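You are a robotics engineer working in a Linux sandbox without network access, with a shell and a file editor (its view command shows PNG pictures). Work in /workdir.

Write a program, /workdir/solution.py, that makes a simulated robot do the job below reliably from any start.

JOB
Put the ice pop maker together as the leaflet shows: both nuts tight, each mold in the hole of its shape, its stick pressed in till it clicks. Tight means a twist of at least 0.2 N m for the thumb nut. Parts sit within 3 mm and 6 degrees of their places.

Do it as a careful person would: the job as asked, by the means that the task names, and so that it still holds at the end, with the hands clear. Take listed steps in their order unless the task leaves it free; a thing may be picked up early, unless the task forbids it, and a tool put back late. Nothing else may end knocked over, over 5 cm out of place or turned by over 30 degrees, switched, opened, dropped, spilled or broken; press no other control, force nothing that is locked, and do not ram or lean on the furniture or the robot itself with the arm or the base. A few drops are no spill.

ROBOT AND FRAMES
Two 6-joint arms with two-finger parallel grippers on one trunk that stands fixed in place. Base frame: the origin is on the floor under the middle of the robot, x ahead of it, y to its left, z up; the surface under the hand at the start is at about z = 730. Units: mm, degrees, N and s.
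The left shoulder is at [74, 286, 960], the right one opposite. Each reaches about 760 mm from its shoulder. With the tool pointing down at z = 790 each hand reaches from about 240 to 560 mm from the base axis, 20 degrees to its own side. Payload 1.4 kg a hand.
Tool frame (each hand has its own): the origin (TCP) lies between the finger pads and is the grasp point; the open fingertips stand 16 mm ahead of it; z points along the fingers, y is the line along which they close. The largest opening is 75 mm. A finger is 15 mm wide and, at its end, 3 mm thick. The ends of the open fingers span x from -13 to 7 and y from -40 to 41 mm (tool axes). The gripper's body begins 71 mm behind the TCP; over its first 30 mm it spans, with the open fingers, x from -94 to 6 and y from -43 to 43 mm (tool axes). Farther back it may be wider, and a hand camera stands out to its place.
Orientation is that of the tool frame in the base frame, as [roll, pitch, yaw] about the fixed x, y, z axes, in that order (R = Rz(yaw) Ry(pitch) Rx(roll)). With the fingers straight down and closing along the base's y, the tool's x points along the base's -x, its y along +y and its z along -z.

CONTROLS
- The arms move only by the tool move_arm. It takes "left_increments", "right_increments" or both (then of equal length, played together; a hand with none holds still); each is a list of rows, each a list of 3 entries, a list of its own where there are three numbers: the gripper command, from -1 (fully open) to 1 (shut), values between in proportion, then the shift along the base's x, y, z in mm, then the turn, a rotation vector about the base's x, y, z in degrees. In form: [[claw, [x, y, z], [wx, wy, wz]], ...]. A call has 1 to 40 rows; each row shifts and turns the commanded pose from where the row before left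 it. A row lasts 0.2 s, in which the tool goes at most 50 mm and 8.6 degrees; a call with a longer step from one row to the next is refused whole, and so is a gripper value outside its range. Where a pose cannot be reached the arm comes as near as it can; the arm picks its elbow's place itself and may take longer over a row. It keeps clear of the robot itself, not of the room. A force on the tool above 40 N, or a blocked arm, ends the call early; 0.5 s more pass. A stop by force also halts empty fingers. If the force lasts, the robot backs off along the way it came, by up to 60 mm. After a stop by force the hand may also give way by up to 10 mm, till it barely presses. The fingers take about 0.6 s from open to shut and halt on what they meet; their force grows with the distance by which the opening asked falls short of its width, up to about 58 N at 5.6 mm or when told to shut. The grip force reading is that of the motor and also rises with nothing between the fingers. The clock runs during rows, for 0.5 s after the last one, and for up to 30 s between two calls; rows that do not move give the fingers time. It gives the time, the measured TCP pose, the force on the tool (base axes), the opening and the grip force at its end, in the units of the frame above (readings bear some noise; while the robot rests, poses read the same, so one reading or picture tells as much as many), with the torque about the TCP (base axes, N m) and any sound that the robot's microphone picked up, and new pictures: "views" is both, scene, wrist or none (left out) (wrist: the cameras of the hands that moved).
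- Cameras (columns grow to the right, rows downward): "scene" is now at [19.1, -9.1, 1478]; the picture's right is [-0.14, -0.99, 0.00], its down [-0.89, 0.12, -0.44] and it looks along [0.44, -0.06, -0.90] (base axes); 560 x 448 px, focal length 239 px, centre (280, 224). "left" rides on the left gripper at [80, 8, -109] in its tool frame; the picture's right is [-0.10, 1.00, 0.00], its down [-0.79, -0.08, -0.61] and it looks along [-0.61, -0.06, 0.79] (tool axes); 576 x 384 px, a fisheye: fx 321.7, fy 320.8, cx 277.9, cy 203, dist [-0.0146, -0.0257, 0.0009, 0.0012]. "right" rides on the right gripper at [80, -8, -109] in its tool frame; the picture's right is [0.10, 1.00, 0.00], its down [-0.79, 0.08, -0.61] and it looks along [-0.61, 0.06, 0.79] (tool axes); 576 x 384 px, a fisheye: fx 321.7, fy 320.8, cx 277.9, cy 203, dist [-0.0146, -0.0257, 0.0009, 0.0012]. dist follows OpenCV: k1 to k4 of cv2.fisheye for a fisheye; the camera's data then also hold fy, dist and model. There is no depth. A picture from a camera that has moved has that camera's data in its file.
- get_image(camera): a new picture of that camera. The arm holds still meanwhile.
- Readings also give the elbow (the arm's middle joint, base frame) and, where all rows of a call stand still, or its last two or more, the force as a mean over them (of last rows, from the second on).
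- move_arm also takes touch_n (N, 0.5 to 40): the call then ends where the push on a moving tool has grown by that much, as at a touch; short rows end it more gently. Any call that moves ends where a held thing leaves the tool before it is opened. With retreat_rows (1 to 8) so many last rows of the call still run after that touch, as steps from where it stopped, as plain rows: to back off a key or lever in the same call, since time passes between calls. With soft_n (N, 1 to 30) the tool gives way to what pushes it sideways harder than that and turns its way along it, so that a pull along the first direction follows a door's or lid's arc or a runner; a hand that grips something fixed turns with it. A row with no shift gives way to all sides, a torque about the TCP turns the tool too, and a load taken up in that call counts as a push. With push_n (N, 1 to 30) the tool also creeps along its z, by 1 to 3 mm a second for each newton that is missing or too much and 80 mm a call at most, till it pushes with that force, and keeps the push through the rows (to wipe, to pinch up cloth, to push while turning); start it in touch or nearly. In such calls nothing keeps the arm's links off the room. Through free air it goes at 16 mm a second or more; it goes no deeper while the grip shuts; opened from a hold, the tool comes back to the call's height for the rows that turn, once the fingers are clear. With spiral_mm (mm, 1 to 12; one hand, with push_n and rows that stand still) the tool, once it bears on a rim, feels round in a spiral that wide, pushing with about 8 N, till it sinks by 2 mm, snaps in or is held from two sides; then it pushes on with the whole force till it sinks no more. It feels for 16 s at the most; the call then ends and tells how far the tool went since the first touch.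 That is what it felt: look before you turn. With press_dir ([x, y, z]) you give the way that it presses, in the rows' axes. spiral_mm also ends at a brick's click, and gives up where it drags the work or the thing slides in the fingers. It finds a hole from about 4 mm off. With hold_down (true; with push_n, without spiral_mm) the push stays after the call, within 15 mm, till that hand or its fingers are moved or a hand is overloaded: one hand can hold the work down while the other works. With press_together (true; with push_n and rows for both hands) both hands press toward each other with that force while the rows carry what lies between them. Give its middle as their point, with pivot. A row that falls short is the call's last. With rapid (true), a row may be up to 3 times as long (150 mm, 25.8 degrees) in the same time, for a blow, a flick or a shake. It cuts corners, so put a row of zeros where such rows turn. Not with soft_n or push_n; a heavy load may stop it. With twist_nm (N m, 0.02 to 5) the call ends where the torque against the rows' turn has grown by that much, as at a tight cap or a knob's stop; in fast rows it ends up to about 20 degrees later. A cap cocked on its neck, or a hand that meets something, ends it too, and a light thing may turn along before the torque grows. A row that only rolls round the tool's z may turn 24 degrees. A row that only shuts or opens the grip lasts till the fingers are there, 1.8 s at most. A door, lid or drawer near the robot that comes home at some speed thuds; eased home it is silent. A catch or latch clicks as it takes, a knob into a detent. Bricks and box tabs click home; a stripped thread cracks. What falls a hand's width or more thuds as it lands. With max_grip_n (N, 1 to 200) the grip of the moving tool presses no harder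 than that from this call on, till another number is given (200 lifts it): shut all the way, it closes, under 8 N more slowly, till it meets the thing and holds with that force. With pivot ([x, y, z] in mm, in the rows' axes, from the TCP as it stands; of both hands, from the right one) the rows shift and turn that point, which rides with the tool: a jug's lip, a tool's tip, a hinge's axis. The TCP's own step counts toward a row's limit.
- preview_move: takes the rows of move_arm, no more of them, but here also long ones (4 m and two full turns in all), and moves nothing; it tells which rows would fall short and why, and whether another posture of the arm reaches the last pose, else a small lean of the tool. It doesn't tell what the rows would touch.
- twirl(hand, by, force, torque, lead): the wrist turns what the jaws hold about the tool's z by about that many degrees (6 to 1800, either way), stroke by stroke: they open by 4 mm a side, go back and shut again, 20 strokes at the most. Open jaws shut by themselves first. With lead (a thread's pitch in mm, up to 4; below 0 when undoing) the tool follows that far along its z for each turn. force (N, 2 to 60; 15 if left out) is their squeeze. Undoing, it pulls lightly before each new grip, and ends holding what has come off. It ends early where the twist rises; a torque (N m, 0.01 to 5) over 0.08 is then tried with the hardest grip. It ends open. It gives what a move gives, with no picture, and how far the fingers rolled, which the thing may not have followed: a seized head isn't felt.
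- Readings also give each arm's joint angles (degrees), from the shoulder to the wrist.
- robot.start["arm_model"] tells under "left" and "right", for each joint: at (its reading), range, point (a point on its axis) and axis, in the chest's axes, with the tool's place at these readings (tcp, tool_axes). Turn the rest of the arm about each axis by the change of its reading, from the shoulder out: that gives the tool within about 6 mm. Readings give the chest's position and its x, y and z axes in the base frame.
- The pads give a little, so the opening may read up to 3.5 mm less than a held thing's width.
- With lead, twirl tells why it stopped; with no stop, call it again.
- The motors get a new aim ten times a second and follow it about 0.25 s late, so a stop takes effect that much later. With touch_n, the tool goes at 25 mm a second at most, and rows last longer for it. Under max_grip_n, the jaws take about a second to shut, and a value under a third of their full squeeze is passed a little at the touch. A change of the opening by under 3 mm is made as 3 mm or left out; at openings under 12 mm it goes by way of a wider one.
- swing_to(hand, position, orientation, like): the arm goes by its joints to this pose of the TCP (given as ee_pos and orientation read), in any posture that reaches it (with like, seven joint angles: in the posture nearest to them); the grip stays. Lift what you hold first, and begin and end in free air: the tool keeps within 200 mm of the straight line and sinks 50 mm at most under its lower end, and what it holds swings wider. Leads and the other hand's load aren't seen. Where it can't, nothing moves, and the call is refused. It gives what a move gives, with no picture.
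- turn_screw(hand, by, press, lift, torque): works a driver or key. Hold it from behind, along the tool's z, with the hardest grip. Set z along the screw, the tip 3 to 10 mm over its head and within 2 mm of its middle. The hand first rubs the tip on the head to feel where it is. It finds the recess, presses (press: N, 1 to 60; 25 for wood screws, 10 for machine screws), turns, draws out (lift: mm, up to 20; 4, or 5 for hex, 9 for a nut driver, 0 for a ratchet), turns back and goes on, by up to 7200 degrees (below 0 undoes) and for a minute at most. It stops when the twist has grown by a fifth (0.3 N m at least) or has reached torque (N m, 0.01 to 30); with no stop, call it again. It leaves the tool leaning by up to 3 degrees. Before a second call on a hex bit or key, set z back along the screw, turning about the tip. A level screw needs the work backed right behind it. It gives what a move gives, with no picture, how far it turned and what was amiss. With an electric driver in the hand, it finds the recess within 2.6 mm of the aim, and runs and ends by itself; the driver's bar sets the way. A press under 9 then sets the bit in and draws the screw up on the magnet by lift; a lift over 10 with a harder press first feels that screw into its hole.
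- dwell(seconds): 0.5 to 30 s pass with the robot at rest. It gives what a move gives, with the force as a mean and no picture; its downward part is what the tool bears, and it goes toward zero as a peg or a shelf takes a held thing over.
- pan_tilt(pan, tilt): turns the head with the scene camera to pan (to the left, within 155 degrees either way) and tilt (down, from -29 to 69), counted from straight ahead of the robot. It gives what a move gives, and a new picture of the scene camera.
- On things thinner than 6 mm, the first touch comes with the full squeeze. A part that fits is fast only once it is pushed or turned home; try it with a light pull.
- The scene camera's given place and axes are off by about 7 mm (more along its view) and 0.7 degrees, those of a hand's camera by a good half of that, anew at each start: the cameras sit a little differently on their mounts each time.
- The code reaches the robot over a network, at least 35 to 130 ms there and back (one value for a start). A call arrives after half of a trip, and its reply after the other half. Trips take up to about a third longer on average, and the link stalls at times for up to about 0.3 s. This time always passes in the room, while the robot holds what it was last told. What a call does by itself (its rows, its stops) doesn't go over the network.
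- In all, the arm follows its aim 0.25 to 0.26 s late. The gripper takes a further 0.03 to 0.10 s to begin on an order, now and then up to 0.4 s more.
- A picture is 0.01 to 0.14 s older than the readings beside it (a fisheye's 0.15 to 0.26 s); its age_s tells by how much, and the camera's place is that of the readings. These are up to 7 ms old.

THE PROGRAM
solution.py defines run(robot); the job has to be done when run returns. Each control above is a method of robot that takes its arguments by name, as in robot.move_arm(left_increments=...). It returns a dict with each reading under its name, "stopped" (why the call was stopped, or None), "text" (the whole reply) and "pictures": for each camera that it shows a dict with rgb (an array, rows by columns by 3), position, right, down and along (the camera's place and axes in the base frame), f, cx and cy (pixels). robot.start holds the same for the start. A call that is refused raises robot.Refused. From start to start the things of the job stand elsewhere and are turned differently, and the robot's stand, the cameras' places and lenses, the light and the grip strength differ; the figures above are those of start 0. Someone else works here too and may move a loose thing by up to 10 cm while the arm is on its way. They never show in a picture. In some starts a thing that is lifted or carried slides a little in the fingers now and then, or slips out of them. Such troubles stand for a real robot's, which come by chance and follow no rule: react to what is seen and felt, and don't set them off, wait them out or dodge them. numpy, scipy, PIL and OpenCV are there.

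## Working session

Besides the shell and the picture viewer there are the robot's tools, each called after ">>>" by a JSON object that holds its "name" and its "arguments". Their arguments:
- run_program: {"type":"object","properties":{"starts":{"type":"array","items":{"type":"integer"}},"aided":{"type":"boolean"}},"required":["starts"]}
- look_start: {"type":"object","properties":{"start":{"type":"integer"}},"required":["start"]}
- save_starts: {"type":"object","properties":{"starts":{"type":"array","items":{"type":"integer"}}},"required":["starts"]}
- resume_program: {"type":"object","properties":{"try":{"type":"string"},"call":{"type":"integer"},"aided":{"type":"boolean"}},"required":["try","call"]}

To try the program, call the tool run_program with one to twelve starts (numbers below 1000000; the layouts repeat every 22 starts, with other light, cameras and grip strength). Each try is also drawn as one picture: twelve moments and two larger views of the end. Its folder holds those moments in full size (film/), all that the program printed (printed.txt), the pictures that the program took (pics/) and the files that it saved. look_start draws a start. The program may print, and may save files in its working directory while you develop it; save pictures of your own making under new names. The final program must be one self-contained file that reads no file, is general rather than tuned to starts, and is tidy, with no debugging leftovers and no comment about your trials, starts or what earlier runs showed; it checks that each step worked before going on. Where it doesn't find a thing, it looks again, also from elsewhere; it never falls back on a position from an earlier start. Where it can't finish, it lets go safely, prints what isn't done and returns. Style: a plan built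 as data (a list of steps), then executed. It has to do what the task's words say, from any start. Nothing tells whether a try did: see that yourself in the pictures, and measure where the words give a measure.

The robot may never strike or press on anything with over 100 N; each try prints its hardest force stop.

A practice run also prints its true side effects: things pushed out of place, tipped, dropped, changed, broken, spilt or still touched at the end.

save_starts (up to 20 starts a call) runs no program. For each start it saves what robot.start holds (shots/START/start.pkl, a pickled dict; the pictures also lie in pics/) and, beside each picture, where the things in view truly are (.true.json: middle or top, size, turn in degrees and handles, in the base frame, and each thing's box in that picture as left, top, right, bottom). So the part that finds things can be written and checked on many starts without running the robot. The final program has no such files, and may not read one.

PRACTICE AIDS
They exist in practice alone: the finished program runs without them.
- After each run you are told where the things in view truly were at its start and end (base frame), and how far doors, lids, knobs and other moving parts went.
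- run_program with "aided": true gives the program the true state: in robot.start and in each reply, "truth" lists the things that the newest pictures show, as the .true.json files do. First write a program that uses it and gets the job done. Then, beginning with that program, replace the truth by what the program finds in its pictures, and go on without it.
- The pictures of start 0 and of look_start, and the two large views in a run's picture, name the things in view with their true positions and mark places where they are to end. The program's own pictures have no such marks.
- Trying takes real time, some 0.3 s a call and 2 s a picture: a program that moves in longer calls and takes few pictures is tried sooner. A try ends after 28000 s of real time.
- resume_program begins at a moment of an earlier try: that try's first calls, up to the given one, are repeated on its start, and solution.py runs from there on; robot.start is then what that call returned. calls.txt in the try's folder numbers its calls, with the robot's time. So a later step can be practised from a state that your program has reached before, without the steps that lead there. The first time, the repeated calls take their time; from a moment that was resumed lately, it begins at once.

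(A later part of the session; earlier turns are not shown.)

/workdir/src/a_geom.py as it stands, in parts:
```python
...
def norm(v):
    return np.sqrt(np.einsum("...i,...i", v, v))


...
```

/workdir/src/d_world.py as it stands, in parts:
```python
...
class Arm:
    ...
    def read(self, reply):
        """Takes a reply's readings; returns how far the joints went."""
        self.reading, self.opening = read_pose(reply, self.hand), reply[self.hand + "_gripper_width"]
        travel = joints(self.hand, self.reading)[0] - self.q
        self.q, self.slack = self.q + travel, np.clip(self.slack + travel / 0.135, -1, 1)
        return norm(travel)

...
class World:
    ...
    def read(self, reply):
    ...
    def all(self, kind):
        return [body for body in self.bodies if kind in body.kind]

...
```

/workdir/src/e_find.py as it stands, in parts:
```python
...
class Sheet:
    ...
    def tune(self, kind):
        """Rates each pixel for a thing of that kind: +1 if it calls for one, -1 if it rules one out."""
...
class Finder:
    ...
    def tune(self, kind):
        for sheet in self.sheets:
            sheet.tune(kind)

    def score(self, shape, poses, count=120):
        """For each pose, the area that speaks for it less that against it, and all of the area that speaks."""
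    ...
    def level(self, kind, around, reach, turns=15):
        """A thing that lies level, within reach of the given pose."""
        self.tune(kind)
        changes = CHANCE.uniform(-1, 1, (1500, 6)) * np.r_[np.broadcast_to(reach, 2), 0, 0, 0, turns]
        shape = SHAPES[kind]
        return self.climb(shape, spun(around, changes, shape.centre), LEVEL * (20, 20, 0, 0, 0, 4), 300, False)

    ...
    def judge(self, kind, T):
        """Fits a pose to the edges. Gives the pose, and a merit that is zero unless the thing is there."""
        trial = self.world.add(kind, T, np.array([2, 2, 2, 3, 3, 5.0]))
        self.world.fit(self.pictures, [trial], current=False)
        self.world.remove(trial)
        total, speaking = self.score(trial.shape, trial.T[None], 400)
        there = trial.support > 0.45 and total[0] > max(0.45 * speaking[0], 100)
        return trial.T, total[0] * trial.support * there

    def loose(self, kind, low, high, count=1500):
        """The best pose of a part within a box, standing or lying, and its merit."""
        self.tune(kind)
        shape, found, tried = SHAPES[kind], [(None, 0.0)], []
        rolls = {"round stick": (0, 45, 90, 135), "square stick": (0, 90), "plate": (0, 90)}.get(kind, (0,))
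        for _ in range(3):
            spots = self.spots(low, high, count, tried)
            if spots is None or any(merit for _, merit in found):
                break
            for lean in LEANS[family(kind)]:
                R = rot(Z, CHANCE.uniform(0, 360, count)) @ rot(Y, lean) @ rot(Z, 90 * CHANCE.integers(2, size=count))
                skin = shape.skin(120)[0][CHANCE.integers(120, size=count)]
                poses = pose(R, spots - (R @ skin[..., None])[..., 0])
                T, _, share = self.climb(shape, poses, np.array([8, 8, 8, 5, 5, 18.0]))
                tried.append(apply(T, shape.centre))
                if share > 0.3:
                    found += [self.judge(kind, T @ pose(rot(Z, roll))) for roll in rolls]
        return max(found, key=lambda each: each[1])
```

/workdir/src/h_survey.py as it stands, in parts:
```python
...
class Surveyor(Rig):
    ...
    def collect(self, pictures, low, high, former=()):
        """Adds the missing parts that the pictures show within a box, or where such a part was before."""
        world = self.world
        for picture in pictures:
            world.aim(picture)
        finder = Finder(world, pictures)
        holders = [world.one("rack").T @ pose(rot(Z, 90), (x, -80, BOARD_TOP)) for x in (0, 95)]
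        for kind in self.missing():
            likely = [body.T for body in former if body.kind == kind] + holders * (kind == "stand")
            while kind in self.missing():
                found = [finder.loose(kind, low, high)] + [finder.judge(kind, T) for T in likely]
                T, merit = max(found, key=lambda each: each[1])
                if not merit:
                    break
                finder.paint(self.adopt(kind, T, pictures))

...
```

```bash
cd /workdir && cat src/l_handling.py src/m_fitting.py
```

```text
# ------------------------------------------------------------------ taking, carrying and letting go

GRIP_FORCE = {"base": 50, "stand": 50, "plate": 200, "nut": 40, "mold": 25, "stick": 50}
NUDGED = np.array([1.5, 1.5, 0.3, 0.5, 0.5, 2.5])


class Handler(Surveyor):
    """Takes things and moves them."""

    whim = 0.0

    def confirm(self, body, hand):
        """Looks at a thing that is about to be taken, and makes sure that it is where it was."""
        world, before = self.world, body.T
        world.loosen([body], NUDGED)
        pictures = self.look(hand)
        if body.support < 0.5 and not body.arm:
            world.refit(pictures, body, np.array([4, 4, 2, 4, 4, 6]))
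            body.doubted |= body.evidence > 20 and body.support < 0.4
        self.expect_no_surprise()
        if body.kind == "nut" and not body.arm and world.turn_up(pictures, body):
            raise Failure("the nut lies the other way up")
        if norm(gap(before, body.T)[0]) > 10 or angle(before[:3, 2], body.T[:3, 2]) > 8:
            raise Failure(f"the {body.kind} has moved")

    def widest(self, body, hand, local, least):
        """The widest opening from the least up with which the fingers have room on their way in."""
        openings = np.minimum(least + np.array([14, 9, 4, 0]), FULL_OPEN)
        space = Space(self.world, hand, [body])
        room = np.min([space.room(np.tile(backed(body.T @ local, distance), (4, 1, 1)), openings)
                       for distance in (0, 15, 32, STAND_OFF)], 0)
        return openings[np.minimum(room, (openings - least) / 2 + 4.5).argmax()]

    def reach(self, body, hand, local, opening):
        """Brings the open fingers round a thing, to a pose in its frame."""
        self.openings[hand] = opening
        self.travel(hand, backed(body.T @ local, STAND_OFF), alone=not body.arm)
        self.confirm(body, hand)
        self.slide(hand, backed(body.T @ local, 32))
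        self.settle(hand, backed(body.T @ local, 26), 1.5, 1.0, 1)
        self.slide(hand, body.T @ local, pace=5)
        self.settle(hand, body.T @ local, 1.2, 1.0, 2)
        if norm(gap(self.arms[hand].T, body.T @ local)[0]) > 3.5:
            self.world.loosen([body], 2 * NUDGED)
            raise Failure(f"the {hand} hand does not get to the {body.kind}")

    def pinch(self, body, hold):
        """Brings the fingers round a thing and shuts them on it."""
        local, least = hold.askew or (hold.T, hold.width + AJAR)
        self.reach(body, hold.hand, local, self.widest(body, hold.hand, local, least))
        self.open_to(hold.hand, 0, max_grip_n=GRIP_FORCE[family(body.kind)])
        if not max(hold.width - 5, 0.8) < self.arms[hold.hand].opening < hold.width + 3.5:
            body.doubted = not body.arm
            raise Failure(f"the {body.kind} is not between the fingers")

    def note_held(self, body, hold):
        """Takes in that the fingers have shut on a thing, which centres it and turns it flat to them."""
        world, arm = self.world, self.arms[hold.hand]
        T, axes, pad = arm.T @ invert(hold.T), arm.T[:3, :3], apply(arm.T, PAD)
        if hold.askew:
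            world.put(body, T, np.array([2.5, 1, 2.5, 3, 6, 3]), arm, axes, pad)
        else:
            world.pass_to(body, arm)
            world.loosen([body], np.array([0.4, 3, 0.4, 3, 1.5, 3]), axes, pad)
            world.tie(body, T, arm, np.array([4, 0.3, 4, 0.8, 6, 0.8]), axes, pad)

    def check_hold(self, body):
        """Makes sure by a picture how a thing lies in the fingers."""
        self.look(body.arm.hand)
        self.expect_no_surprise()

    def take(self, body, hold):
        self.pinch(body, hold)
        self.note_held(body, hold)
        start, body.home = self.arms[hold.hand].T, None
        first = unit(hold.exit[0]) * min(norm(hold.exit[0]), 7)
        for by in along([first, *hold.exit], 30):
            self.slide(hold.hand, shifted(start, by), pace=7, rest=0)
        self.check_hold(body)

    def let_go(self, hand):
        """Opens the fingers and draws them back."""
        arm = self.arms[hand]
        self.world.jolt(arm)
        if arm.load:
            self.world.pass_to(arm.load, None)
        self.open_to(hand, arm.opening + AJAR + 2)
        self.slide(hand, backed(arm.T, 50), pace=8)

    def hand_over(self, body, leg):
        giver = body.arm.hand
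        self.travel(giver, leg.T @ invert(body.grip))
        self.check_hold(body)
        self.pinch(body, leg.next)
        self.note_held(body, leg.next)
        self.let_go(giver)
        self.world.jolt(body.arm)
        self.park(giver)
        self.check_hold(body)

    def put_down(self, body, T):
        """Sets a held thing down on a flat place."""
        hand = body.arm.hand
        self.travel(hand, shifted(T, 30 * Z) @ invert(body.grip))
        self.look(hand)
        self.line_up(body, shifted(T, 6 * Z), 3)
        self.lower(hand, body.T[2, 3] - T[2, 3] + 3)
        self.let_go(hand)
        rest = shifted(T, (body.T[:3, 3] - T[:3, 3]) * (1, 1, 0))
        self.world.put(body, rest, np.array([3, 3, 1, 1, 1, 4] if T[2, 2] > 0.99 else [4, 4, 3, 6, 6, 6]))
        self.look(hand)

    def lay_aside(self, body):
        """Frees the hand that holds a thing, by putting the thing wherever it can rest."""
        planner = Planner(self.world, body)
        for leans in (RESTS[family(body.kind)][:1], RESTS[family(body.kind)]):
            T = planner.shelf(planner.held(), leans=leans)
            if T is not None:
                return self.put_down(body, T)
        raise Failure(f"there is no place to put the {body.kind} down")

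    def fetch(self, bodies, seat):
        """Gets one of some parts into a hand that can seat it; gives the part and its pose in the seat."""
        bodies = [body for body in bodies if body.arm] or bodies
        for _ in range(5):
            legs = [(body, Planner(self.world, body, self.whim).leg(seat)) for body in bodies]
            body, leg = min(legs, key=lambda each: each[1].cost if each[1] else np.inf)
            if not leg:
                if body.arm:
                    self.lay_aside(body)
                break
            bodies = [body]
            if not body.arm:
                self.take(body, leg.hold)
            if leg.to == "seat":
                return body, leg.T
            if leg.to == "over":
                self.hand_over(body, leg)
            else:
                self.put_down(body, leg.T)
        raise Failure(f"no way is found to bring the {bodies[0].kind} to its place")

    def withdraw(self, hand):
        """Gets a hand out of a tight spot, back along its fingers or upward."""
        arm, space = self.arms[hand], Space(self.world, hand)
        load = arm.load and (arm.load.shape, arm.load.grip)
        if not load and self.openings[hand] == 0:
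            self.relax(hand)
            self.open_to(hand, arm.opening + AJAR + 5)
        if space.room([arm.T], load=load)[0] > 12:
            return
        ways = [np.array(between(arm.T, shifted(arm.T, length * way), 10, 9))
                for length in (50, 90) for way in ((Z,) if load else (-arm.T[:3, 2], Z))]
        ways = [way for way in ways if arm.solve(way)[1].min() > 1]
        if ways:
            rooms = [space.room(way, load=load) for way in ways]
            self.slide(hand, ways[np.argmax([min(room[-1], 15) + 3 * room.min() for room in rooms])][-1], pace=7)

    def off_by(self, body, T):
        """How far the underside of a thing lies sideways from where it would be at pose T, at the most."""
        low, high = body.shape.solids[0].low, body.shape.solids[0].high
        corners = block((low[0], high[0]), (low[1], high[1]), (low[2],)) * (0.85, 0.5, 1)
        return norm((apply(body.T, corners) - apply(T, corners))[:, :2]).max()

    def line_up(self, body, T, within, tries=6):
        """Brings a held thing to T, until it lies no more than so far to the side."""
        for _ in range(tries):
            self.slide(body.arm.hand, T @ invert(body.grip), pace=6)
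            if self.off_by(body, T) < within and abs(body.T[2, 3] - T[2, 3]) < 2:
                break

    def lower(self, hand, depth):
        """Aims the tool so much lower."""
        self.steer(hand, [shifted(self.aims[hand], -depth * Z)], 3, 9)
# ------------------------------------------------------------------ fitting the parts

SEATED = np.array([0.6, 0.6, 0.4, 0.6, 0.6, 1.5])
NUT_OPENING, TIGHT = 40.0, 0.33


class Fitter(Handler):
    """Puts parts into their seats, screws them on and presses them home."""

    def shaken(self, shift=1.0):
        """Allows that the assembly has slid on the table, and rocked on its stands."""
        world, base = self.world, self.world.one("base")
        built = [body for body in world.bodies if body.home]
        world.loosen([base] + built, shift * np.array([1, 1, 0.05, 0.02, 0.02, 0.5]))
        world.loosen(built, shift * np.array([0.4, 0.4, 0.15, 0.5, 0.2, 0.1]), base.T[:3, :3], base.centre)
        for body in built:
            world.loosen([body], np.full(6, 0.15))

    def wiggle(self, hand, radius):
        aim = self.aims[hand]
        circle = rot(Z, np.arange(0, 720, 60)) @ X * radius
        self.steer(hand, [shifted(aim, by) for by in circle] + [aim], 8, 8)

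    def insert(self, body, seat, T):
        """Lowers a held part into its seat, past each rim on the way, and keeps hold of it."""
        hand = body.arm.hand

        def over(height):
            return shifted(seat.parent.T @ T, height * Z)

        def height():
            return body.centre[2] - apply(over(0), body.shape.centre)[2]

        self.travel(hand, over(seat.gates[0][0] + 14) @ invert(body.grip))
        for gate, play in seat.gates:
            for attempt in range(6):
                if attempt or height() > gate + 20:
                    self.line_up(body, over(gate + 9), 2)
                self.check_hold(body)
                astray = CHANCE.normal(size=3) * (1, 1, 0) * 0.35 * attempt
                self.line_up(body, shifted(over(gate + 3), astray), play)
                self.lower(hand, min(12, gate + 5.5))
                if height() > gate - 2.5:
                    self.wiggle(hand, 5)
                if height() < gate - 2.5:
                    break
                self.world.jolt(body.arm)
                self.world.loosen([seat.parent], SEATED)
                self.lower(hand, -10)
            else:
                raise Failure(f"the {body.kind} does not go in")
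        if gate > 9:
            self.lower(hand, height() + 5)
        if height() > 3 and family(body.kind) != "stick":
            self.wiggle(hand, 5)

    def set_in(self, body, seat, T):
        """Puts a held part into its seat, lets go of it and makes sure that it sits there."""
        world, hand = self.world, body.arm.hand
        self.insert(body, seat, T)
        self.lower(hand, -4)
        self.let_go(hand)
        world.loosen([body], np.array([1, 1, 1.5, 1.5, 1.5, 1.5]))
        self.shaken(0.5)
        self.look(hand)
        self.expect_no_surprise()
        if not sits(body, seat, 2 if seat.parent.kind == "rack" else 1):
            raise Failure(f"the {body.kind} does not sit in its place")
        if family(body.kind) != "stick":
            T = seat.parent.T @ T
            world.tie(body, T, seat.parent, SEATED, T[:3, :3], T[:3, 3])

    def twist_nut(self, hand, stand, degrees, press=0.0, **options):
        """Turns the tool clockwise about a stud, pressing down by so much for all but the last of the way."""
        T, turns = self.arms[hand].T, np.linspace(0, degrees, 1 + math.ceil(degrees / 8))[1:]
        about = stand.T @ turned(np.zeros(3), -turns) @ invert(stand.T)
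        sunk = press * (turns < degrees - 20)
        return self.follow(hand, shifted(about @ T, -sunk[:, None] * Z), 8.5, **options)

    def start_nut(self, nut, seat):
        """Sets a held nut on its stud and gives it the first turn."""
        hand, stand = nut.arm.hand, seat.parent
        poses = sweep(self.world, hand, stand)
        self.insert(nut, seat, turned(NUT_STARTS * Z, azimuth((invert(stand.T) @ poses[1] @ nut.grip)[:3, 0])))
        self.twist_nut(hand, stand, 4 * len(poses) - 12, twist_nm=0.2)
        self.lower(hand, -4)
        self.world.jolt(nut.arm)
        self.world.pass_to(nut, None)
        self.world.put(nut, stand.T @ pose(at=NUT_STARTS * Z), SEATED)

    def regrip_nut(self, hand, poses, index, force):
        """Opens the fingers round a nut, rolls them to one of the poses of the sweep and shuts them again."""
        arm = self.arms[hand]
        self.open_to(hand, NUT_OPENING)
        now = (poses[:, :3, 0] @ arm.T[:3, 0]).argmax()
        way = np.linspace(now, index, 1 + math.ceil(abs(now - index) / 4)).round().astype(int)
        self.follow(hand, poses[way], 20, rapid=True)
        self.settle(hand, poses[index], 1.5, 1.5, 2)
        self.open_to(hand, 0, max_grip_n=force)
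        if not 21 < arm.opening < 30:
            raise Failure("the nut is not between the fingers")

    def tighten(self, hand, stand, poses):
        """Turns a nut on in small steps with a hard grip; tells whether the twist has risen far enough."""
        self.regrip_nut(hand, poses, max(len(poses) // 2 - 10, 0), 200)
        torques = [0.0]
        while len(torques) < 24 and min(torques[-2:]) < TIGHT and torques[-1] < TIGHT + 0.09:
            self.twist_nut(hand, stand, 3)
            torques.append(self.reply[hand + "_torque"][2])
        self.relax(hand)
        return np.sort(torques)[-3:].mean() > TIGHT - 0.05

    def screw_down(self, nut, seat, hand):
        """Turns a nut that sits on its stud, stroke by stroke, until it is tight."""
        world, arm, stand = self.world, self.arms[hand], seat.parent
        poses = sweep(world, hand, stand)
        if norm(arm.T[:3, 3] - poses[0, :3, 3]) > 10:
            self.reach(nut, hand, invert(nut.T) @ poses[0], NUT_OPENING)
        for _ in range(10 + 900 // len(poses)):
            self.regrip_nut(hand, poses, 0, 15)
            if self.twist_nut(hand, stand, 4 * len(poses) - 8, 3, twist_nm=0.15):
                continue
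            self.open_to(hand, NUT_OPENING)
            self.shaken()
            world.put(nut, stand.T @ pose(at=(NUT_ENDS + 1.5) * Z), np.array([1, 1, 2.5, 1, 1, 1]))
            self.look(hand)
            poses = sweep(world, hand, stand)
            if apply(invert(stand.T), nut.T[:3, 3])[2] < NUT_ENDS + 3 and self.tighten(hand, stand, poses):
                self.let_go(hand)
                self.shaken(2)
                self.look(hand)
                return
        raise Failure("the nut does not come tight")

    def pressings(self, stick, force):
        """The best hand, pose in a stick's frame and opening with which the fingertips bear on its cap."""
        options, tips = [], block((-4.5, 5.8), (0,), FINGERTIP[2:])
        for (axis, opening, cost), side, lean in itertools.product(((X, 27, 0), (Y, 17, 1)), (1, -1), range(-40, 41, 5)):
            along_fingers = rot(axis, lean) @ -Z
            R = np.c_[np.cross(side * axis, along_fingers), side * axis, along_fingers]
            lowest = min(tips @ R.T, key=lambda tip: tip[2]) if lean else R @ FINGERTIP
            options.append((pose(R, (CAP + 4) * Z - lowest), opening, cost + (lean / 40) ** 2))
        every = Grasps(*map(np.array, zip(*options)))
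        poses, best = stick.T @ every.poses, (np.inf,)
        for hand in HANDS:
            space = Space(self.world, hand, [stick], alone=True)
            costs = hardship(space, [backed(poses, distance) for distance in (0, 25, STAND_OFF)], every.widths)
            q, strained = space.arm.solve(poses)[0], straining(hand, poses, force)
            costs += every.costs + norm(strained - q) / 15 + self.whim * CHANCE.random(len(costs))
            costs[joints(hand, links(hand, strained)[0])[1] < 3] = np.inf
            if costs.min() < best[0]:
                best = costs.min(), hand, every.poses[costs.argmin()], every.widths[costs.argmin()]
        if len(best) == 1:
            raise Failure(f"no hand can press the {stick.kind}")
        return best[1:]

    def press_home(self, stick, seat):
        """Pushes on a stick's cap, at both sides of the handle and ever harder, until it clicks."""
        plate, snaps = self.world.one("plate"), self.snaps
        inward = -plate.T[:3, 1] * np.sign(apply(invert(plate.T), stick.centre)[1])
        way = unit(0.17 * inward - Z)
        hand, local, opening = self.pressings(stick, 35 * way)
        arm = self.arms[hand]
        self.reach(stick, hand, shifted(local, 4 * Z), opening)
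        self.lower(hand, 7)
        start, touch = self.aims[hand], arm.T
        for force in (8, 14, 20, 25, 30, 34, 37):
            through = self.steer(hand, [links(hand, straining(hand, start, force * way))[0]], 7, 2, 2)
            if self.snaps > snaps or not through or norm(gap(touch, arm.T)[0]) > 14:
                break
        self.steer(hand, [start], 20, 5)
        self.slide(hand, backed(arm.T, STAND_OFF), pace=8)
        self.world.jolt(arm)
        self.shaken(2)
        self.world.loosen([stick], np.array([0.5, 0.5, 2, 1, 1, 1]))
        self.look(hand)
        if self.snaps == snaps and (misfit(stick, seat)[1] > 0.8 or force < 30):
            raise Failure(f"the {stick.kind} does not click")
```

```bash
cd /workdir && cat src/n_job.py src/o_run.py dev/hooks.py dev/xall.py dev/build.py dev/vw.py dev/sh.py dev/fake.py dev/t35.py dev/t36.py
```

```text
# ------------------------------------------------------------------ the job

# Steps of one stage may be taken in any order; a stage begins when the one before it is done.
Step = collections.namedtuple("Step", "stage action kind where", defaults=["", ""])
PLAN = [
    Step(0, "survey"),
    Step(1, "draw_near", "base"),
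    Step(2, "stand_up", "sticks"),
    *[Step(3, "place", "stand", where) for where in ("left", "right")],
    Step(4, "place", "plate", "top"),
    *[Step(5, "screw", "nut", where) for where in ("right", "left")],
    *[Step(6, "place", form + " mold", where) for where in ("far", "near") for form in FORMS],
    *[Step(7, "plug", form + " stick", where) for where in ("far", "near") for form in FORMS],
    Step(8, "inspect"),
]
ATTEMPTS, WITHIN_REACH = 7, 430.0


class Job(Fitter):
    """The actions of the plan, and its execution."""

    def draw_near(self, kind, _):
        """Slides the base along the table by one of its sockets, to where both hands reach down on it."""
        base, every, holds = self.world.one(kind), grasps_of(kind), []
        if base.T[0, 3] < WITHIN_REACH + 22:
            return
        space = Space(self.world, "left", [base], alone=True)
        space.floor -= 50
        shifts = block(np.arange(WITHIN_REACH - 10, base.T[0, 3], 10) - base.T[0, 3], (0, 15, 30, 45), (0,))
        rooms = np.array([space.piece_room(base.shape, shifted(base.T, along([by], 20))).min() for by in shifts])
        by = shifts[(shifts[:, 0] + shifts[:, 1] / 2 + 8 * (22 - rooms).clip(0)).argmin()]
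        poses = base.T @ every.poses
        stages = [poses, backed(poses, STAND_OFF), shifted(poses, by / 2), backed(shifted(poses, by), 50),
                  shifted(poses, by)]
        for hand in HANDS:
            costs = hardship(Space(self.world, hand, [base], alone=True), stages, every.widths + AJAR)
            costs += every.costs + 1 + poses[:, 2, 2] + self.whim * CHANCE.random(len(costs))
            holds += [Hold(hand, every.poses[i], every.widths[i], costs[i], None) for i in best_of(costs, poses, 1)]
        if not holds:
            raise Failure("no hand reaches the base")
        hold = min(holds, key=lambda hold: hold.cost)
        hand, arm = hold.hand, self.arms[hold.hand]
        self.pinch(base, hold)
        start = arm.T
        for pace in (6, 3):
            self.slide(hand, shifted(start, by), pace)
        base.T = twist(np.concatenate(gap(start, arm.T)) * LEVEL, start[:3, 3]) @ base.T
        self.world.loosen([base], np.array([2, 2, 0.1, 0.05, 0.05, 3]), about=arm.T[:3, 3])
        self.relax(hand)
        self.let_go(hand)
        self.look(hand)
        self.expect_no_surprise()

    def stand_up(self, *_):
        """Stands those sticks in the rack that no hand could get at once the assembly is in the way."""
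        world = self.world
        for stick in [stick for stick in world.all("stick") if stick.arm or stick.T[2, 2] < 0.9]:
            if not stick.arm:
                gone = [body for body in world.bodies if body.kind in COUNTS]
                assembly = world.add("assembly", world.one("base").T, np.zeros(6))
                planner = Planner(world, stick, without=gone)
                exits = list(planner.exits())
                later = exits and min([hold.cost for hold in planner.first_holds(exits)] + [np.inf]) < 9
                world.remove(assembly)
                if later:
                    continue
            for seat in rack_seats(world):
                if Planner(world, stick).leg(seat):
                    self.set_in(stick, seat, self.fetch([stick], seat)[1])
                    break

    def candidates(self, kind, where):
        """The seat of a place, the part that is in it, and else the parts that could go there."""
        seat = seat_of(self.world, kind, where)
        spare = [body for body in self.world.all(kind) if not body.home]
        for body in self.world.all(kind):
            if body.home == where or body in spare and not body.arm and sits(body, seat):
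                body.home = where
                return seat, body, []
        if not spare:
            raise Failure(f"no {kind} is found")
        return seat, None, spare

    def place(self, kind, where):
        seat, body, spare = self.candidates(kind, where)
        if not body:
            body, T = self.fetch(spare, seat)
            self.set_in(body, seat, T)
            body.home = where
        return body, seat

    def screw(self, kind, where):
        seat, nut, spare = self.candidates(kind, where)
        if nut:
            hand = max(HANDS, key=lambda hand: len(sweep(self.world, hand, seat.parent)))
        else:
            nut, _ = self.fetch(spare, seat)
            hand = nut.arm.hand
            self.start_nut(nut, seat)
            nut.home = where
        self.screw_down(nut, seat, hand)

    def plug(self, kind, where):
        self.press_home(*self.place(kind, where))

    def inspect(self, *_):
        """Looks the assembly over from both sides, and fits again what has come out of its place."""
        world = self.world
        self.shaken()
        points = apply(world.one("plate").T, block(np.linspace(-120, 120, 7), (-43, 43), (25,)))
        for hand in HANDS:
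            self.scan(hand, points, 2, flattest=70)
        self.review()
        for step in PLAN:
            if step.where:
                seat, body, _ = self.candidates(step.kind, step.where)
                if body and not sits(body, seat, 1.5) and family(body.kind) in ("mold", "stick"):
                    body.home = body = None
                if not body:
                    getattr(self, step.action)(step.kind, step.where)
        for hand in HANDS:
            self.park(hand)

    def recover(self, keep):
        """Gets the hands clear, puts down what they hold unless it is to be kept, and looks round."""
        for _ in range(4):
            try:
                for hand in HANDS:
                    self.withdraw(hand)
                for body in [arm.load for arm in self.arms.values() if arm.load]:
                    if body.doubted or not keep:
                        self.lay_aside(body)
                self.review()
                return
            except Failure as failure:
                print("While recovering:", failure)

    def attempt(self, step, count):
        """Tries a step; tells whether it worked."""
        self.whim = 0.5 * count
        try:
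            getattr(self, step.action)(step.kind, step.where)
            return True
        except Failure as failure:
            print(f"{describe(step)}, attempt {count + 1}: {failure}")
            self.recover(keep=count % 3 < 2 and count + 1 < ATTEMPTS)
            return False

    def execute(self, plan):
        """Takes the steps stage by stage, a failed one again after the others; gives those that are not done."""
        left, counts, step = list(plan), collections.Counter(), None
        while left:
            holding = any(arm.load for arm in self.arms.values())
            ready = [each for each in left if each.stage == left[0].stage and counts[each] < ATTEMPTS]
            if not ready:
                break
            if not holding or step not in ready:
                step = min(ready, key=lambda each: counts[each] // 2)
            if self.attempt(step, counts[step]):
                left.remove(step)
            counts[step] += 1
        return left

    def finish(self):
        self.recover(keep=False)
        for hand in HANDS:
            with contextlib.suppress(Failure):
                self.park(hand)


def describe(step):
    return " ".join(word for word in (step.action.replace("_", " "), step.where, step.kind) if word)
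def run(robot):
    job = Job(robot)
    left = job.execute(PLAN)
    if left:
        job.finish()
        print("Not done:", "; ".join(describe(step) for step in left))
    else:
        print("The ice pop maker is assembled.")
# ---- development hooks (not part of the final program)
import pickle as _pickle, time as _time, io as _io, os as _os, traceback as _tb
np.set_printoptions(precision=2,suppress=True,linewidth=170)
_NAMED={**{'S:'+k:v for k,v in SHAPES.items()}}
class _P(_pickle.Pickler):
    def persistent_id(s,o):
        if isinstance(o,type) and globals().get(o.__name__) is o and o.__module__==World.__module__: return 'C:'+o.__name__
        if isinstance(o,Shape): return [k for k,v in _NAMED.items() if v is o][0]
        if isinstance(o,_Robot): return 'R'
    def reducer_override(s,o):
        t=type(o)
        if globals().get(t.__name__) is t and t.__module__==World.__module__ and not isinstance(o,(Shape,tuple)):
            return object.__new__,(t,),o.__dict__
        return NotImplemented
class _U(_pickle.Unpickler):
    def persistent_load(s,k): return None if k=='R' else globals()[k[2:]] if k[0]=='C' else _NAMED[k]
def _dump(o,f): _P(open(f,'wb')).dump(o)
def _load(f): return _U(open(f,'rb')).load()
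class _Robot:
    def __init__(s,r,n=0):
        s.r=r;s.start=r.start;s.Refused=r.Refused;s.n=n;s.f=open('log.pkl','wb');s.put('start',{},r.start);s.t=0
    def put(s,name,k,o):
        o=dict(o);o['pictures']={c:dict(p,rgb=cv2.imencode('.png',p['rgb'])[1]) for c,p in (o.get('pictures') or {}).items()}
        _pickle.dump((s.n,name,k,o),s.f);s.f.flush()
    def __getattr__(s,name):
        def f(**k):
            o=getattr(s.r,name)(**k);s.n+=1;s.put(name,k,o);s.t=o.get('time',s.t)
            if o.get('stopped'): print(f'  [{s.n}] stopped:',o['stopped'])
            if o.get('heard'): print(f'  [{s.n}] heard:',o['heard'],[o.get(h+'_wrist_force') for h in HANDS if h+'_increments' in k])
            for key in o:
                if 'out of reach' in key: print(f'  [{s.n}]',key,o[key])
            return o
        return f
def brief(b): return f'{b.kind} {b.centre.round(1)} z{b.T[:3,2].round(2)} x{b.T[:3,0].round(2)} sup {b.support:.2f}/{b.evidence:.0f}'
def overlay(w,c,sc=1.5,crop=None):
    im=cv2.resize(c.rgb[...,::-1].clip(0,255).astype(np.uint8),None,fx=sc,fy=sc,interpolation=cv2.INTER_CUBIC)
    for b in w.bodies:
        e=Edges(c,b.shape,b.T,[(o.shape,o.T) for o in w.bodies if o is not b])
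        for u,k in zip((c.pixels(apply(b.T,b.shape.points[e.index]))+.5)*sc-.5,e.by_colour): cv2.circle(im,tuple((u*16).astype(int).tolist()),14,(255,0,255) if k else (0,0,0),-1,cv2.LINE_AA,4)
    if crop is not None: im=im[int(crop[1]*sc):int(crop[3]*sc),int(crop[0]*sc):int(crop[2]*sc)]
    return im[::-1,::-1].copy() if c.name!='scene' else im
_look=Rig.look
def _look2(self,hand):
    _os.makedirs('w',exist_ok=True)
    pic=self.snap(hand);_dump((self.world,{}),f'w/{self.robot.n}_before.pkl')
    self.snap=lambda h:pic
    try: r=_look(self,hand)
    finally: del self.snap
    _dump(self.world,f'w/{self.robot.n}.pkl')
    low=[f'{b.kind} {b.support:.2f}/{b.evidence:.0f}{"?" if b.doubted else ""}' for b in self.world.bodies if b.doubted or b.support<.35 and b.evidence>(25 if b.kind in PARTS else 150)]
    if low: print(f'  [{self.robot.n}] low',low)
    return r
Rig.look=_look2
def _tilt(T): return round(math.degrees(math.acos(np.clip(-T[2,2],-1,1))))
def _trace(cls,name,before=None,after=None):
    f=getattr(cls,name)
    def g(s,*a,**k):
        if before: print(f'  [{s.robot.n}] {name}',before(s,*a,**k))
        r=f(s,*a,**k)
        if after: print(f'  [{s.robot.n}] {name} ->',after(s,r,*a,**k))
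        return r
    setattr(cls,name,g)
def _hold(b,h): return f'{b.kind} at {b.centre.round()} {h.hand} w{h.width:.0f} z{apply(h.T,PAD)[2]:.0f} t{_tilt(b.T@h.T)} c{h.cost:.1f}{" askew" if h.askew else ""} exit {h.exit and np.round(h.exit[-1])}'
_trace(Job,'pinch',lambda s,b,h:_hold(b,h),lambda s,r,b,h:f'opening {s.arms[h.hand].opening}')
_trace(Job,'take',None,lambda s,r,b,h:f'sup {b.support:.2f}/{b.evidence:.0f} off plan {np.concatenate(gap(invert(h.T),b.grip)).round(1)}')
_trace(Job,'hand_over',lambda s,b,l:apply(l.T,b.shape.centre).round(),lambda s,r,b,l:f'sup {b.support:.2f}/{b.evidence:.0f} off plan {np.concatenate(gap(invert(l.next.T),b.grip)).round(1)}')
_trace(Job,'put_down',lambda s,b,T:f'{b.kind} {T[:3,3].round()} {T[:3,2].round(1)}',lambda s,r,b,T:brief(b))
_trace(Job,'insert',lambda s,b,seat,T:f't{_tilt(seat.parent.T@T@invert(b.grip))}',lambda s,r,b,seat,T:np.round(misfit(b,seat),1))
_trace(Job,'set_in',None,lambda s,r,b,seat,T:f'{np.round(misfit(b,seat),1)} sup {b.support:.2f}/{b.evidence:.0f}')
_trace(Job,'wiggle',lambda s,h,r:s.reply[h+'_wrist_force'])
_trace(Job,'find_again',lambda s,b:brief(b))
_trace(Job,'adopt',None,lambda s,r,*a:brief(r)+(f' bore {r.bore:.1f}' if r.kind=='nut' else ''))
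_trace(Job,'pressings',None,lambda s,r,b,f:f'{r[0]} t{_tilt(b.T@r[1])} w{r[2]}')
_trace(Job,'press_home',None,lambda s,r,b,seat:f'{np.round(misfit(b,seat),1)}')
_trace(Job,'tighten',lambda s,h,st,p:f'sweep {len(p)}',lambda s,r,*a:r)
_attempt=Job.attempt
def _attempt2(s,step,count):
    s.__dict__.setdefault('done',[]);checkpoint(s,f'{describe(step)} #{count}');r=_attempt(s,step,count)
    if r: s.done.append(PLAN.index(step))
    else: s.fails=s.__dict__.get('fails',0)+1
    return r
Job.attempt=_attempt2
def carry_on(job,stop=99):
    left=job.execute([s for i,s in enumerate(PLAN) if i not in job.__dict__.get('done',[]) and s.stage<=stop])
    if left: job.finish()
    checkpoint(job,'end');say('left',[describe(s) for s in left][:3],'fails',job.__dict__.get('fails',0),'t',job.robot.t)
def checkpoint(job,tag=''):
    _os.makedirs('w',exist_ok=True);_dump(job,f'w/job{job.robot.n}.pkl');print(f'== [{job.robot.n}] t={job.robot.t} cpu={_time.process_time():.0f} {tag}')
def resumed(robot,folder,n):
    job=_load(f'/workdir/runs/{folder}/w/job{n}.pkl');job.robot=_Robot(robot,n);return job
def rep(job,h,tag=''):
    o=job.reply;a=job.arms[h];s,r=gap(a.reading,job.aims[h])
    print(f'[{job.robot.n}]',tag,h,'T',a.T[:3,3],'lag',s,r,'F',o[h+'_wrist_force'],o[h+'_torque'],'w',o[h+'_gripper_width'],o[h+'_grip_force'])
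import sys as _sys
def quiet():
    _sys.stdout=open('out.txt','w',buffering=1)
def say(*a): print(*a);print(*a,file=_sys.__stdout__ if False else _OUT)
_OUT=_sys.stdout
def guarded(f):
    def run(robot):
        global _OUT
        _OUT=_sys.stdout;quiet()
        try: f(robot)
        except Exception: say(_tb.format_exc()[-900:])
        finally: _sys.stdout=_OUT
    return run
@guarded
def run(robot):
    carry_on(Job(_Robot(robot)))
import glob,sys
src='\n\n'.join(open(f).read() for f in sorted(glob.glob('/workdir/src/*.py')))
if len(sys.argv)>1: src+='\n\n'+open('/workdir/dev/hooks.py').read()+'\n\n'+open(sys.argv[1]).read()
open('/workdir/solution.py','w').write(src)
exec(open("/workdir/dev/lib.py").read())
exec(compile(open('/workdir/dev/hooks.py').read(),'hooks','exec'))
load,dump=_load,_dump
def oldlog(run):
    L=pickle.load(open(f'/workdir/runs/{run}/log.pkl','rb'))
    for i in range(1,len(L)):
        for k,v in L[i-1][2].items():
            if k!='pictures': L[i][2].setdefault(k,v)
    return [l[2] for l in L]
def folder(run): return sorted(glob.glob(f'/workdir/runs/{run}'))[-1]
def log(run):
    f=open(folder(run)+'/log.pkl','rb');L={}
    while True:
        try: n,name,k,o=pickle.load(f)
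        except Exception: return L
        L[n]=dict(o,name=name,args=k)
def decoded(p): return dict(p,rgb=cv2.imdecode(p['rgb'],1))
def seen(run,n,L=None,before=False):
    L=L or log(run);w=load(f'{folder(run)}/w/{n}_before.pkl')[0] if before else load(f'{folder(run)}/w/{n}.pkl')
    return w,[w.picture(h,decoded(p)) for h,p in L[n]['pictures'].items()]
__all__=[k for k in globals() if k[:2]!='__']
# sh.py RUN scale [raw] calls... -> v/a.png
from vw import *
run,sc=sys.argv[1],float(sys.argv[2]);L=log(run);ims=[];args=sys.argv[3:];raw='raw' in args;crop=None;cols=None
for a in args:
    if a=='raw': continue
    if a[0]=='c': x0,y0,x1,y1=map(int,a[1:].split(','));crop=(576-x1,384-y1,576-x0,384-y0);continue
    if a[0]=='n': cols=int(a[1:]);continue
    for n in ([n for n in L if L[n]['pictures'] and int(a.split('-')[0])<=n<=int(a.split('-')[-1])]):
        if os.path.exists(f'{folder(run)}/w/{n}.pkl'):
            w,pics=seen(run,n,L)
        else: w=World(L[n]);pics=[w.picture(h,decoded(p)) for h,p in L[n]['pictures'].items()]
        if raw: w.bodies=[]
        for c in pics:
            im=overlay(w,c,sc,crop)[:int(384*sc)].copy();cv2.putText(im,f'{n}{c.name[0]}',(5,20),0,.7,(0,255,255),2);ims.append(im)
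cv2.imwrite('/workdir/v/a.png',grid(ims,cols or max(1,min(len(ims),1750//ims[0].shape[1]))))
# a kinematic stand-in for the robot, for dry runs of motion code (pictures are those of the start)
from vw import *
class Fake:
    class Refused(Exception): pass
    def __init__(s,n):
        s.start=pickle.load(open(f'/workdir/shots/{n}/start.pkl','rb'));s.o=dict(s.start);s.T={h:read_pose(s.o,h) for h in HANDS};s.rows=0
    def reply(s,pics):
        for h in HANDS: s.o[h+'_ee_pos']=s.T[h][:3,3].tolist();s.o[h+'_orientation']=Rotation.from_matrix(s.T[h][:3,:3]).as_euler('xyz',degrees=True).tolist()
        P={}
        for h in pics:
            p=dict(s.start['pictures'][h])
            if h!='scene':
                C=s.T[h]@invert(read_pose(s.start,h))@Picture(h,p).T;p.update(position=C[:3,3],right=C[:3,0],down=C[:3,1],along=C[:3,2],rgb=p['rgb']*0+90)
            P[h]=p
        return dict(s.o,pictures=P,stopped=None,time=s.rows*.2)
    def pan_tilt(s,**k): return s.reply(['scene'])
    def move_arm(s,views=None,**k):
        hs=[h for h in HANDS if h+'_increments' in k]
        for h in hs:
            for c,d,w in k[h+'_increments']:
                assert norm(d)<=50 and norm(w)<=8.6,(d,w)
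                s.T[h]=pose(turn(w)@s.T[h][:3,:3],s.T[h][:3,3]+d);s.rows+=1;assert joints(h,s.T[h])[1]>-1,joints(h,s.T[h]);s.o[h+'_gripper_width']=(1-c)*37.5
        return s.reply(hs if views else [])
__all__=[k for k in globals() if k[:2]!='__']
# offline: redo collect on the logged survey pictures
from vw import *
import json
class J(Surveyor):
    def __init__(s,w): s.world=w;s.arms=w.arms
for s in sys.argv[1:]:
    run=f'00[789]_start{s}';L=log(run);w=None;pics=[];t=time.time();k=0
    for n in sorted(L):
        if w is None: w=World(L[n]);j=J(w)
        w.read({**L[0],**cur,**L[n]}) if n else None
        cur={**(cur if n else {}),**{a:b for a,b in L[n].items() if a!='pictures'}}
        if n and L[n]['pictures']:
            (h,p),=L[n]['pictures'].items();pic=w.picture(h,decoded(p));pics.append(pic)
            if h=='scene': j.overview=lambda:pic;j.find_furniture()
            else: w.fit([pic],with_fingers=sum(p.name==h for p in pics)<5);w.watch([pic])
    dump((w,pics),f"worlds/pre{s}.pkl");j.collect(pics,*j.box()) if not os.environ.get("PRE") else 0
    print(s,'%.0fs'%(time.time()-t),'missing',j.missing(),'doubt',[b.kind for b in w.bodies if b.doubted],'rack %.2f'%w.one('rack').support,[(b.kind[:3]+b.kind[-3:],round(float(b.support),2),round(b.evidence)) for b in w.bodies if b.kind in('stand','nut') or b.kind in PARTS and b.support<.6],[(round(b.bore,1),b.T[:3,2].round(1)) for b in w.all('nut')])
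    dump(w,f'/workdir/dev/worlds/{s}.pkl')
from vw import *
ims=[]
for s in (0,4,6,9):
    w,pics=load(f'worlds/pre{s}.pkl')
    for p in pics: w.aim(p)
    F=Finder(w,pics);F.tune('stand');rack=w.one('rack');print(s,brief(rack))
    for x in (0,95):
        T=rack.T@pose(rot(Z,90),(x,-80,BOARD_TOP));b=w.add('stand',T,np.array([2,2,2,3,3,5.]));w.fit(pics,[b],current=False);w.remove(b)
        print('  ',brief(b),F.score(b.shape,b.T[None],400))
    for sh in [x for x in F.sheets if x.picture.name=='right'][1:4:2]:
        im=overlay(w,sh.picture,.75);ims+=[im,cv2.resize(np.dstack([(sh.rating*127+128)[::-1,::-1]]*3).astype(np.uint8),None,fx=.75,fy=.75)]
cv2.imwrite('/workdir/v/a.png',grid(ims,4))
```

```bash
cd /workdir && python3 - <<'E'
import re
p='src/e_find.py';s=open(p).read()
old=s[s.index("        total, speaking = self.score(trial.shape, trial.T[None], 400)"):s.index("    def loose(")]
new='''        total, speaking = self.score(trial.shape, trial.T[None], 400)
        coloured = total[0] > max(0.45 * speaking[0], 100)
        outlined = kind == "stand" and trial.support > 0.52 and trial.evidence > 80 and total[0] > -0.6 * speaking[0]
        new = all(norm(body.centre - trial.centre) > 12 for body in self.world.all(kind))
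        there = new and trial.support > 0.45 and trial.evidence > 14 and (coloured or outlined)
        return trial.T, max(total[0], 100) * trial.support * there

'''
s=s.replace(old,new);open(p,'w').write(s)
p='src/h_survey.py';s=open(p).read()
s=s.replace('''                found = [finder.loose(kind, low, high)] + [finder.judge(kind, T) for T in likely]
                T, merit = max(found, key=lambda each: each[1])
''','''                finder.tune(kind)
                found = [finder.judge(kind, T) for T in likely]
                if kind != "stand" or not any(merit for _, merit in found):
                    found.append(finder.loose(kind, low, high))
                T, merit = max(found, key=lambda each: each[1])
''')
open(p,'w').write(s)
p='src/e_find.py';s=open(p).read()
s=s.replace('''        self.tune(kind)
        shape, found, tried''','''        shape, found, tried''')
open(p,'w').write(s)
E
cat dev/lib.py; cd dev; (python3 t35.py 0 4 6 & python3 t35.py 9 8 3; wait)
```

```text
import glob,os,pickle,sys,time
import numpy as np
np.set_printoptions(precision=2,suppress=True,linewidth=170)
for _f in sorted(glob.glob('/workdir/src/*.py')): exec(compile(open(_f).read(),_f,'exec'))
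def grid(ims,n):
    H=max(i.shape[0] for i in ims);W=max(i.shape[1] for i in ims)
    ims=[np.pad(i,((0,H-i.shape[0]),(0,W-i.shape[1]),(0,0))) for i in ims]
    while len(ims)%n: ims.append(ims[0]*0)
    return np.vstack([np.hstack(ims[i:i+n]) for i in range(0,len(ims),n)])
0 44s missing [] doubt [] rack 0.71 [('staand', 0.76, 265), ('staand', 0.76, 236), ('nutnut', 0.8, 130), ('nutnut', 0.83, 132)] [(np.float64(2.4), array([0.1, 0. , 1. ])), (np.float64(2.7), array([ 0., -0.,  1.]))]
4 68s missing [] doubt [] rack 0.60 [('staand', 0.75, 480), ('staand', 0.71, 242), ('nutnut', 0.84, 195), ('nutnut', 0.71, 73)] [(np.float64(3.8), array([-0.4, -0. ,  0.9])), (np.float64(0.6), array([0., 0., 1.]))]
6 45s missing [] doubt [] rack 0.67 [('staand', 0.71, 182), ('staand', 0.79, 215), ('nutnut', 0.89, 116), ('nutnut', 0.83, 85)] [(np.float64(2.1), array([ 0., -0.,  1.])), (np.float64(1.4), array([0., 0., 1.]))]
9 61s missing [] doubt [] rack 0.54 [('staand', 0.7, 446), ('staand', 0.65, 352), ('nutnut', 0.81, 201), ('nutnut', 0.85, 168)] [(np.float64(2.7), array([ 0., -0.,  1.])), (np.float64(2.8), array([-0.4, -0. ,  0.9]))]
8 46s missing [] doubt [] rack 0.73 [('staand', 0.82, 248), ('staand', 0.87, 177), ('nutnut', 0.87, 138), ('nutnut', 0.81, 78)] [(np.float64(3.5), array([0., 0., 1.])), (np.float64(2.1), array([0., 0., 1.]))]
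3 53s missing [] doubt [] rack 0.89 [('staand', 0.58, 324), ('staand', 0.62, 392), ('nutnut', 0.75, 190), ('nutnut', 0.81, 147)] [(np.float64(2.5), array([-0., -0.,  1.])), (np.float64(2.5), array([-0.3, -0. ,  0.9]))]
```

```bash
cd /workdir && python3 dev/build.py dev/xall.py && python3 -c "import solution"
```

```text
(no output)
```

>>> {"name": "run_program", "arguments": {"starts": [0,9], "aided": true}}

```text
start 0: the program ran to its end; ended at 544 s after 200 calls; force stops 0; side effects: none; picture: runs/020_start0/film.png
truly, at the start (base frame, mm): freezer base middle [440.0, -65.0, 747.0], turned -90.0 degrees; end stand middle [390.0, -450.0, 782.0], turned -90.0 degrees; end stand middle [485.0, -450.0, 782.0], turned -90.0 degrees; mold plate middle [390.0, 310.0, 761.0], turned 0.0 degrees; round mold middle [300.0, 200.0, 782.0], turned 0.0 degrees; round mold middle [300.0, 138.0, 782.0], turned 0.0 degrees; square mold middle [390.0, 200.0, 782.0], turned 0.0 degrees; square mold middle [390.0, 138.0, 782.0], turned 0.0 degrees; flat mold middle [480.0, 200.0, 782.0], turned 0.0 degrees; flat mold middle [480.0, 138.0, 782.0], turned 0.0 degrees; thumb nut middle [253.0, -460.0, 747.0], turned -173.0 degrees; thumb nut middle [247.0, -303.0, 747.0], turned -158.0 degrees; round pop stick middle [397.0, -408.0, 762.0], turned -39.0 degrees; round pop stick middle [243.0, -398.0, 761.0], turned -180.0 degrees; square pop stick middle [465.0, -355.0, 800.0], turned -90.0 degrees; square pop stick middle [200.0, -249.0, 753.0], turned 176.0 degrees
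truly, at the end (base frame, mm): freezer base middle [440.0, -65.0, 747.0], turned -90.0 degrees; end stand middle [440.0, -183.0, 794.0], turned -90.0 degrees; end stand middle [440.0, 53.0, 794.0], turned -90.0 degrees; mold plate middle [439.0, -65.0, 831.0], turned -90.0 degrees; round mold middle [300.0, 200.0, 782.0], turned 0.0 degrees; round mold middle [300.0, 138.0, 782.0], turned 0.0 degrees; square mold middle [390.0, 200.0, 782.0], turned 0.0 degrees; square mold middle [390.0, 138.0, 782.0], turned 0.0 degrees; flat mold middle [480.0, 200.0, 782.0], turned 0.0 degrees; flat mold middle [480.0, 138.0, 782.0], turned 0.0 degrees; thumb nut middle [440.0, -183.0, 834.0], turned 3.0 degrees; thumb nut middle [247.0, -303.0, 747.0], turned -158.0 degrees; round pop stick middle [397.0, -408.0, 762.0], turned -39.0 degrees; round pop stick middle [243.0, -398.0, 761.0], turned -180.0 degrees; square pop stick middle [465.0, -355.0, 800.0], turned -90.0 degrees; square pop stick middle [200.0, -249.0, 753.0], turned 176.0 degrees
left ['screw left nut', 'place far round mold', 'place far square mold'] fails 7 t 544.0

start 9: the program ran to its end; ended at 2787 s after 1270 calls; force stops 1, the hardest at 40 N; side effects: none; picture: runs/020_start9/film.png
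truly, at the start (base frame, mm): freezer base middle [540.0, -65.0, 747.0], turned -90.0 degrees; end stand middle [490.0, -450.0, 782.0], turned -90.0 degrees; end stand middle [585.0, -450.0, 782.0], turned -90.0 degrees; mold plate middle [490.0, 310.0, 761.0], turned 0.0 degrees; round mold middle [400.0, 200.0, 782.0], turned 0.0 degrees; round mold middle [400.0, 138.0, 782.0], turned 0.0 degrees; square mold middle [490.0, 200.0, 782.0], turned 0.0 degrees; square mold middle [470.0, 126.0, 782.0], turned -178.0 degrees; flat mold middle [580.0, 200.0, 782.0], turned 0.0 degrees; flat mold middle [580.0, 138.0, 782.0], turned 0.0 degrees; thumb nut middle [334.0, -319.0, 744.0], turned -8.0 degrees; thumb nut middle [366.0, -272.0, 747.0], turned 84.0 degrees; round pop stick middle [490.0, -280.0, 800.0], turned -90.0 degrees; round pop stick middle [433.0, -393.0, 762.0], turned 34.0 degrees; square pop stick middle [565.0, -355.0, 800.0], turned -90.0 degrees; square pop stick middle [415.0, -280.0, 800.0], turned -90.0 degrees
truly, at the end (base frame, mm): freezer base middle [434.0, -67.0, 747.0], turned -94.0 degrees; end stand middle [447.0, 50.0, 797.0], turned -95.0 degrees; end stand middle [431.0, -186.0, 797.0], turned -95.0 degrees; mold plate middle [444.0, -67.0, 834.0], turned -94.0 degrees; round mold middle [478.0, -136.0, 796.0], turned -39.0 degrees; round mold middle [402.0, 2.0, 806.0], turned -154.0 degrees; square mold middle [482.0, -70.0, 796.0], turned -4.0 degrees; square mold middle [398.0, -64.0, 806.0], turned 86.0 degrees; flat mold middle [487.0, -4.0, 795.0], turned -94.0 degrees; flat mold middle [394.0, -130.0, 806.0], turned -94.0 degrees; thumb nut middle [436.0, -186.0, 837.0], turned 101.0 degrees; thumb nut middle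 [452.0, 50.0, 837.0], turned 167.0 degrees; round pop stick middle [482.0, -136.0, 833.0], turned -93.0 degrees; round pop stick middle [433.0, -393.0, 762.0], turned 34.0 degrees; square pop stick middle [565.0, -355.0, 800.0], turned -90.0 degrees; square pop stick middle [487.0, -70.0, 832.0], turned -94.0 degrees
left ['plug far flat stick', 'plug near round stick', 'plug near square stick'] fails 32 t 2787.1
```

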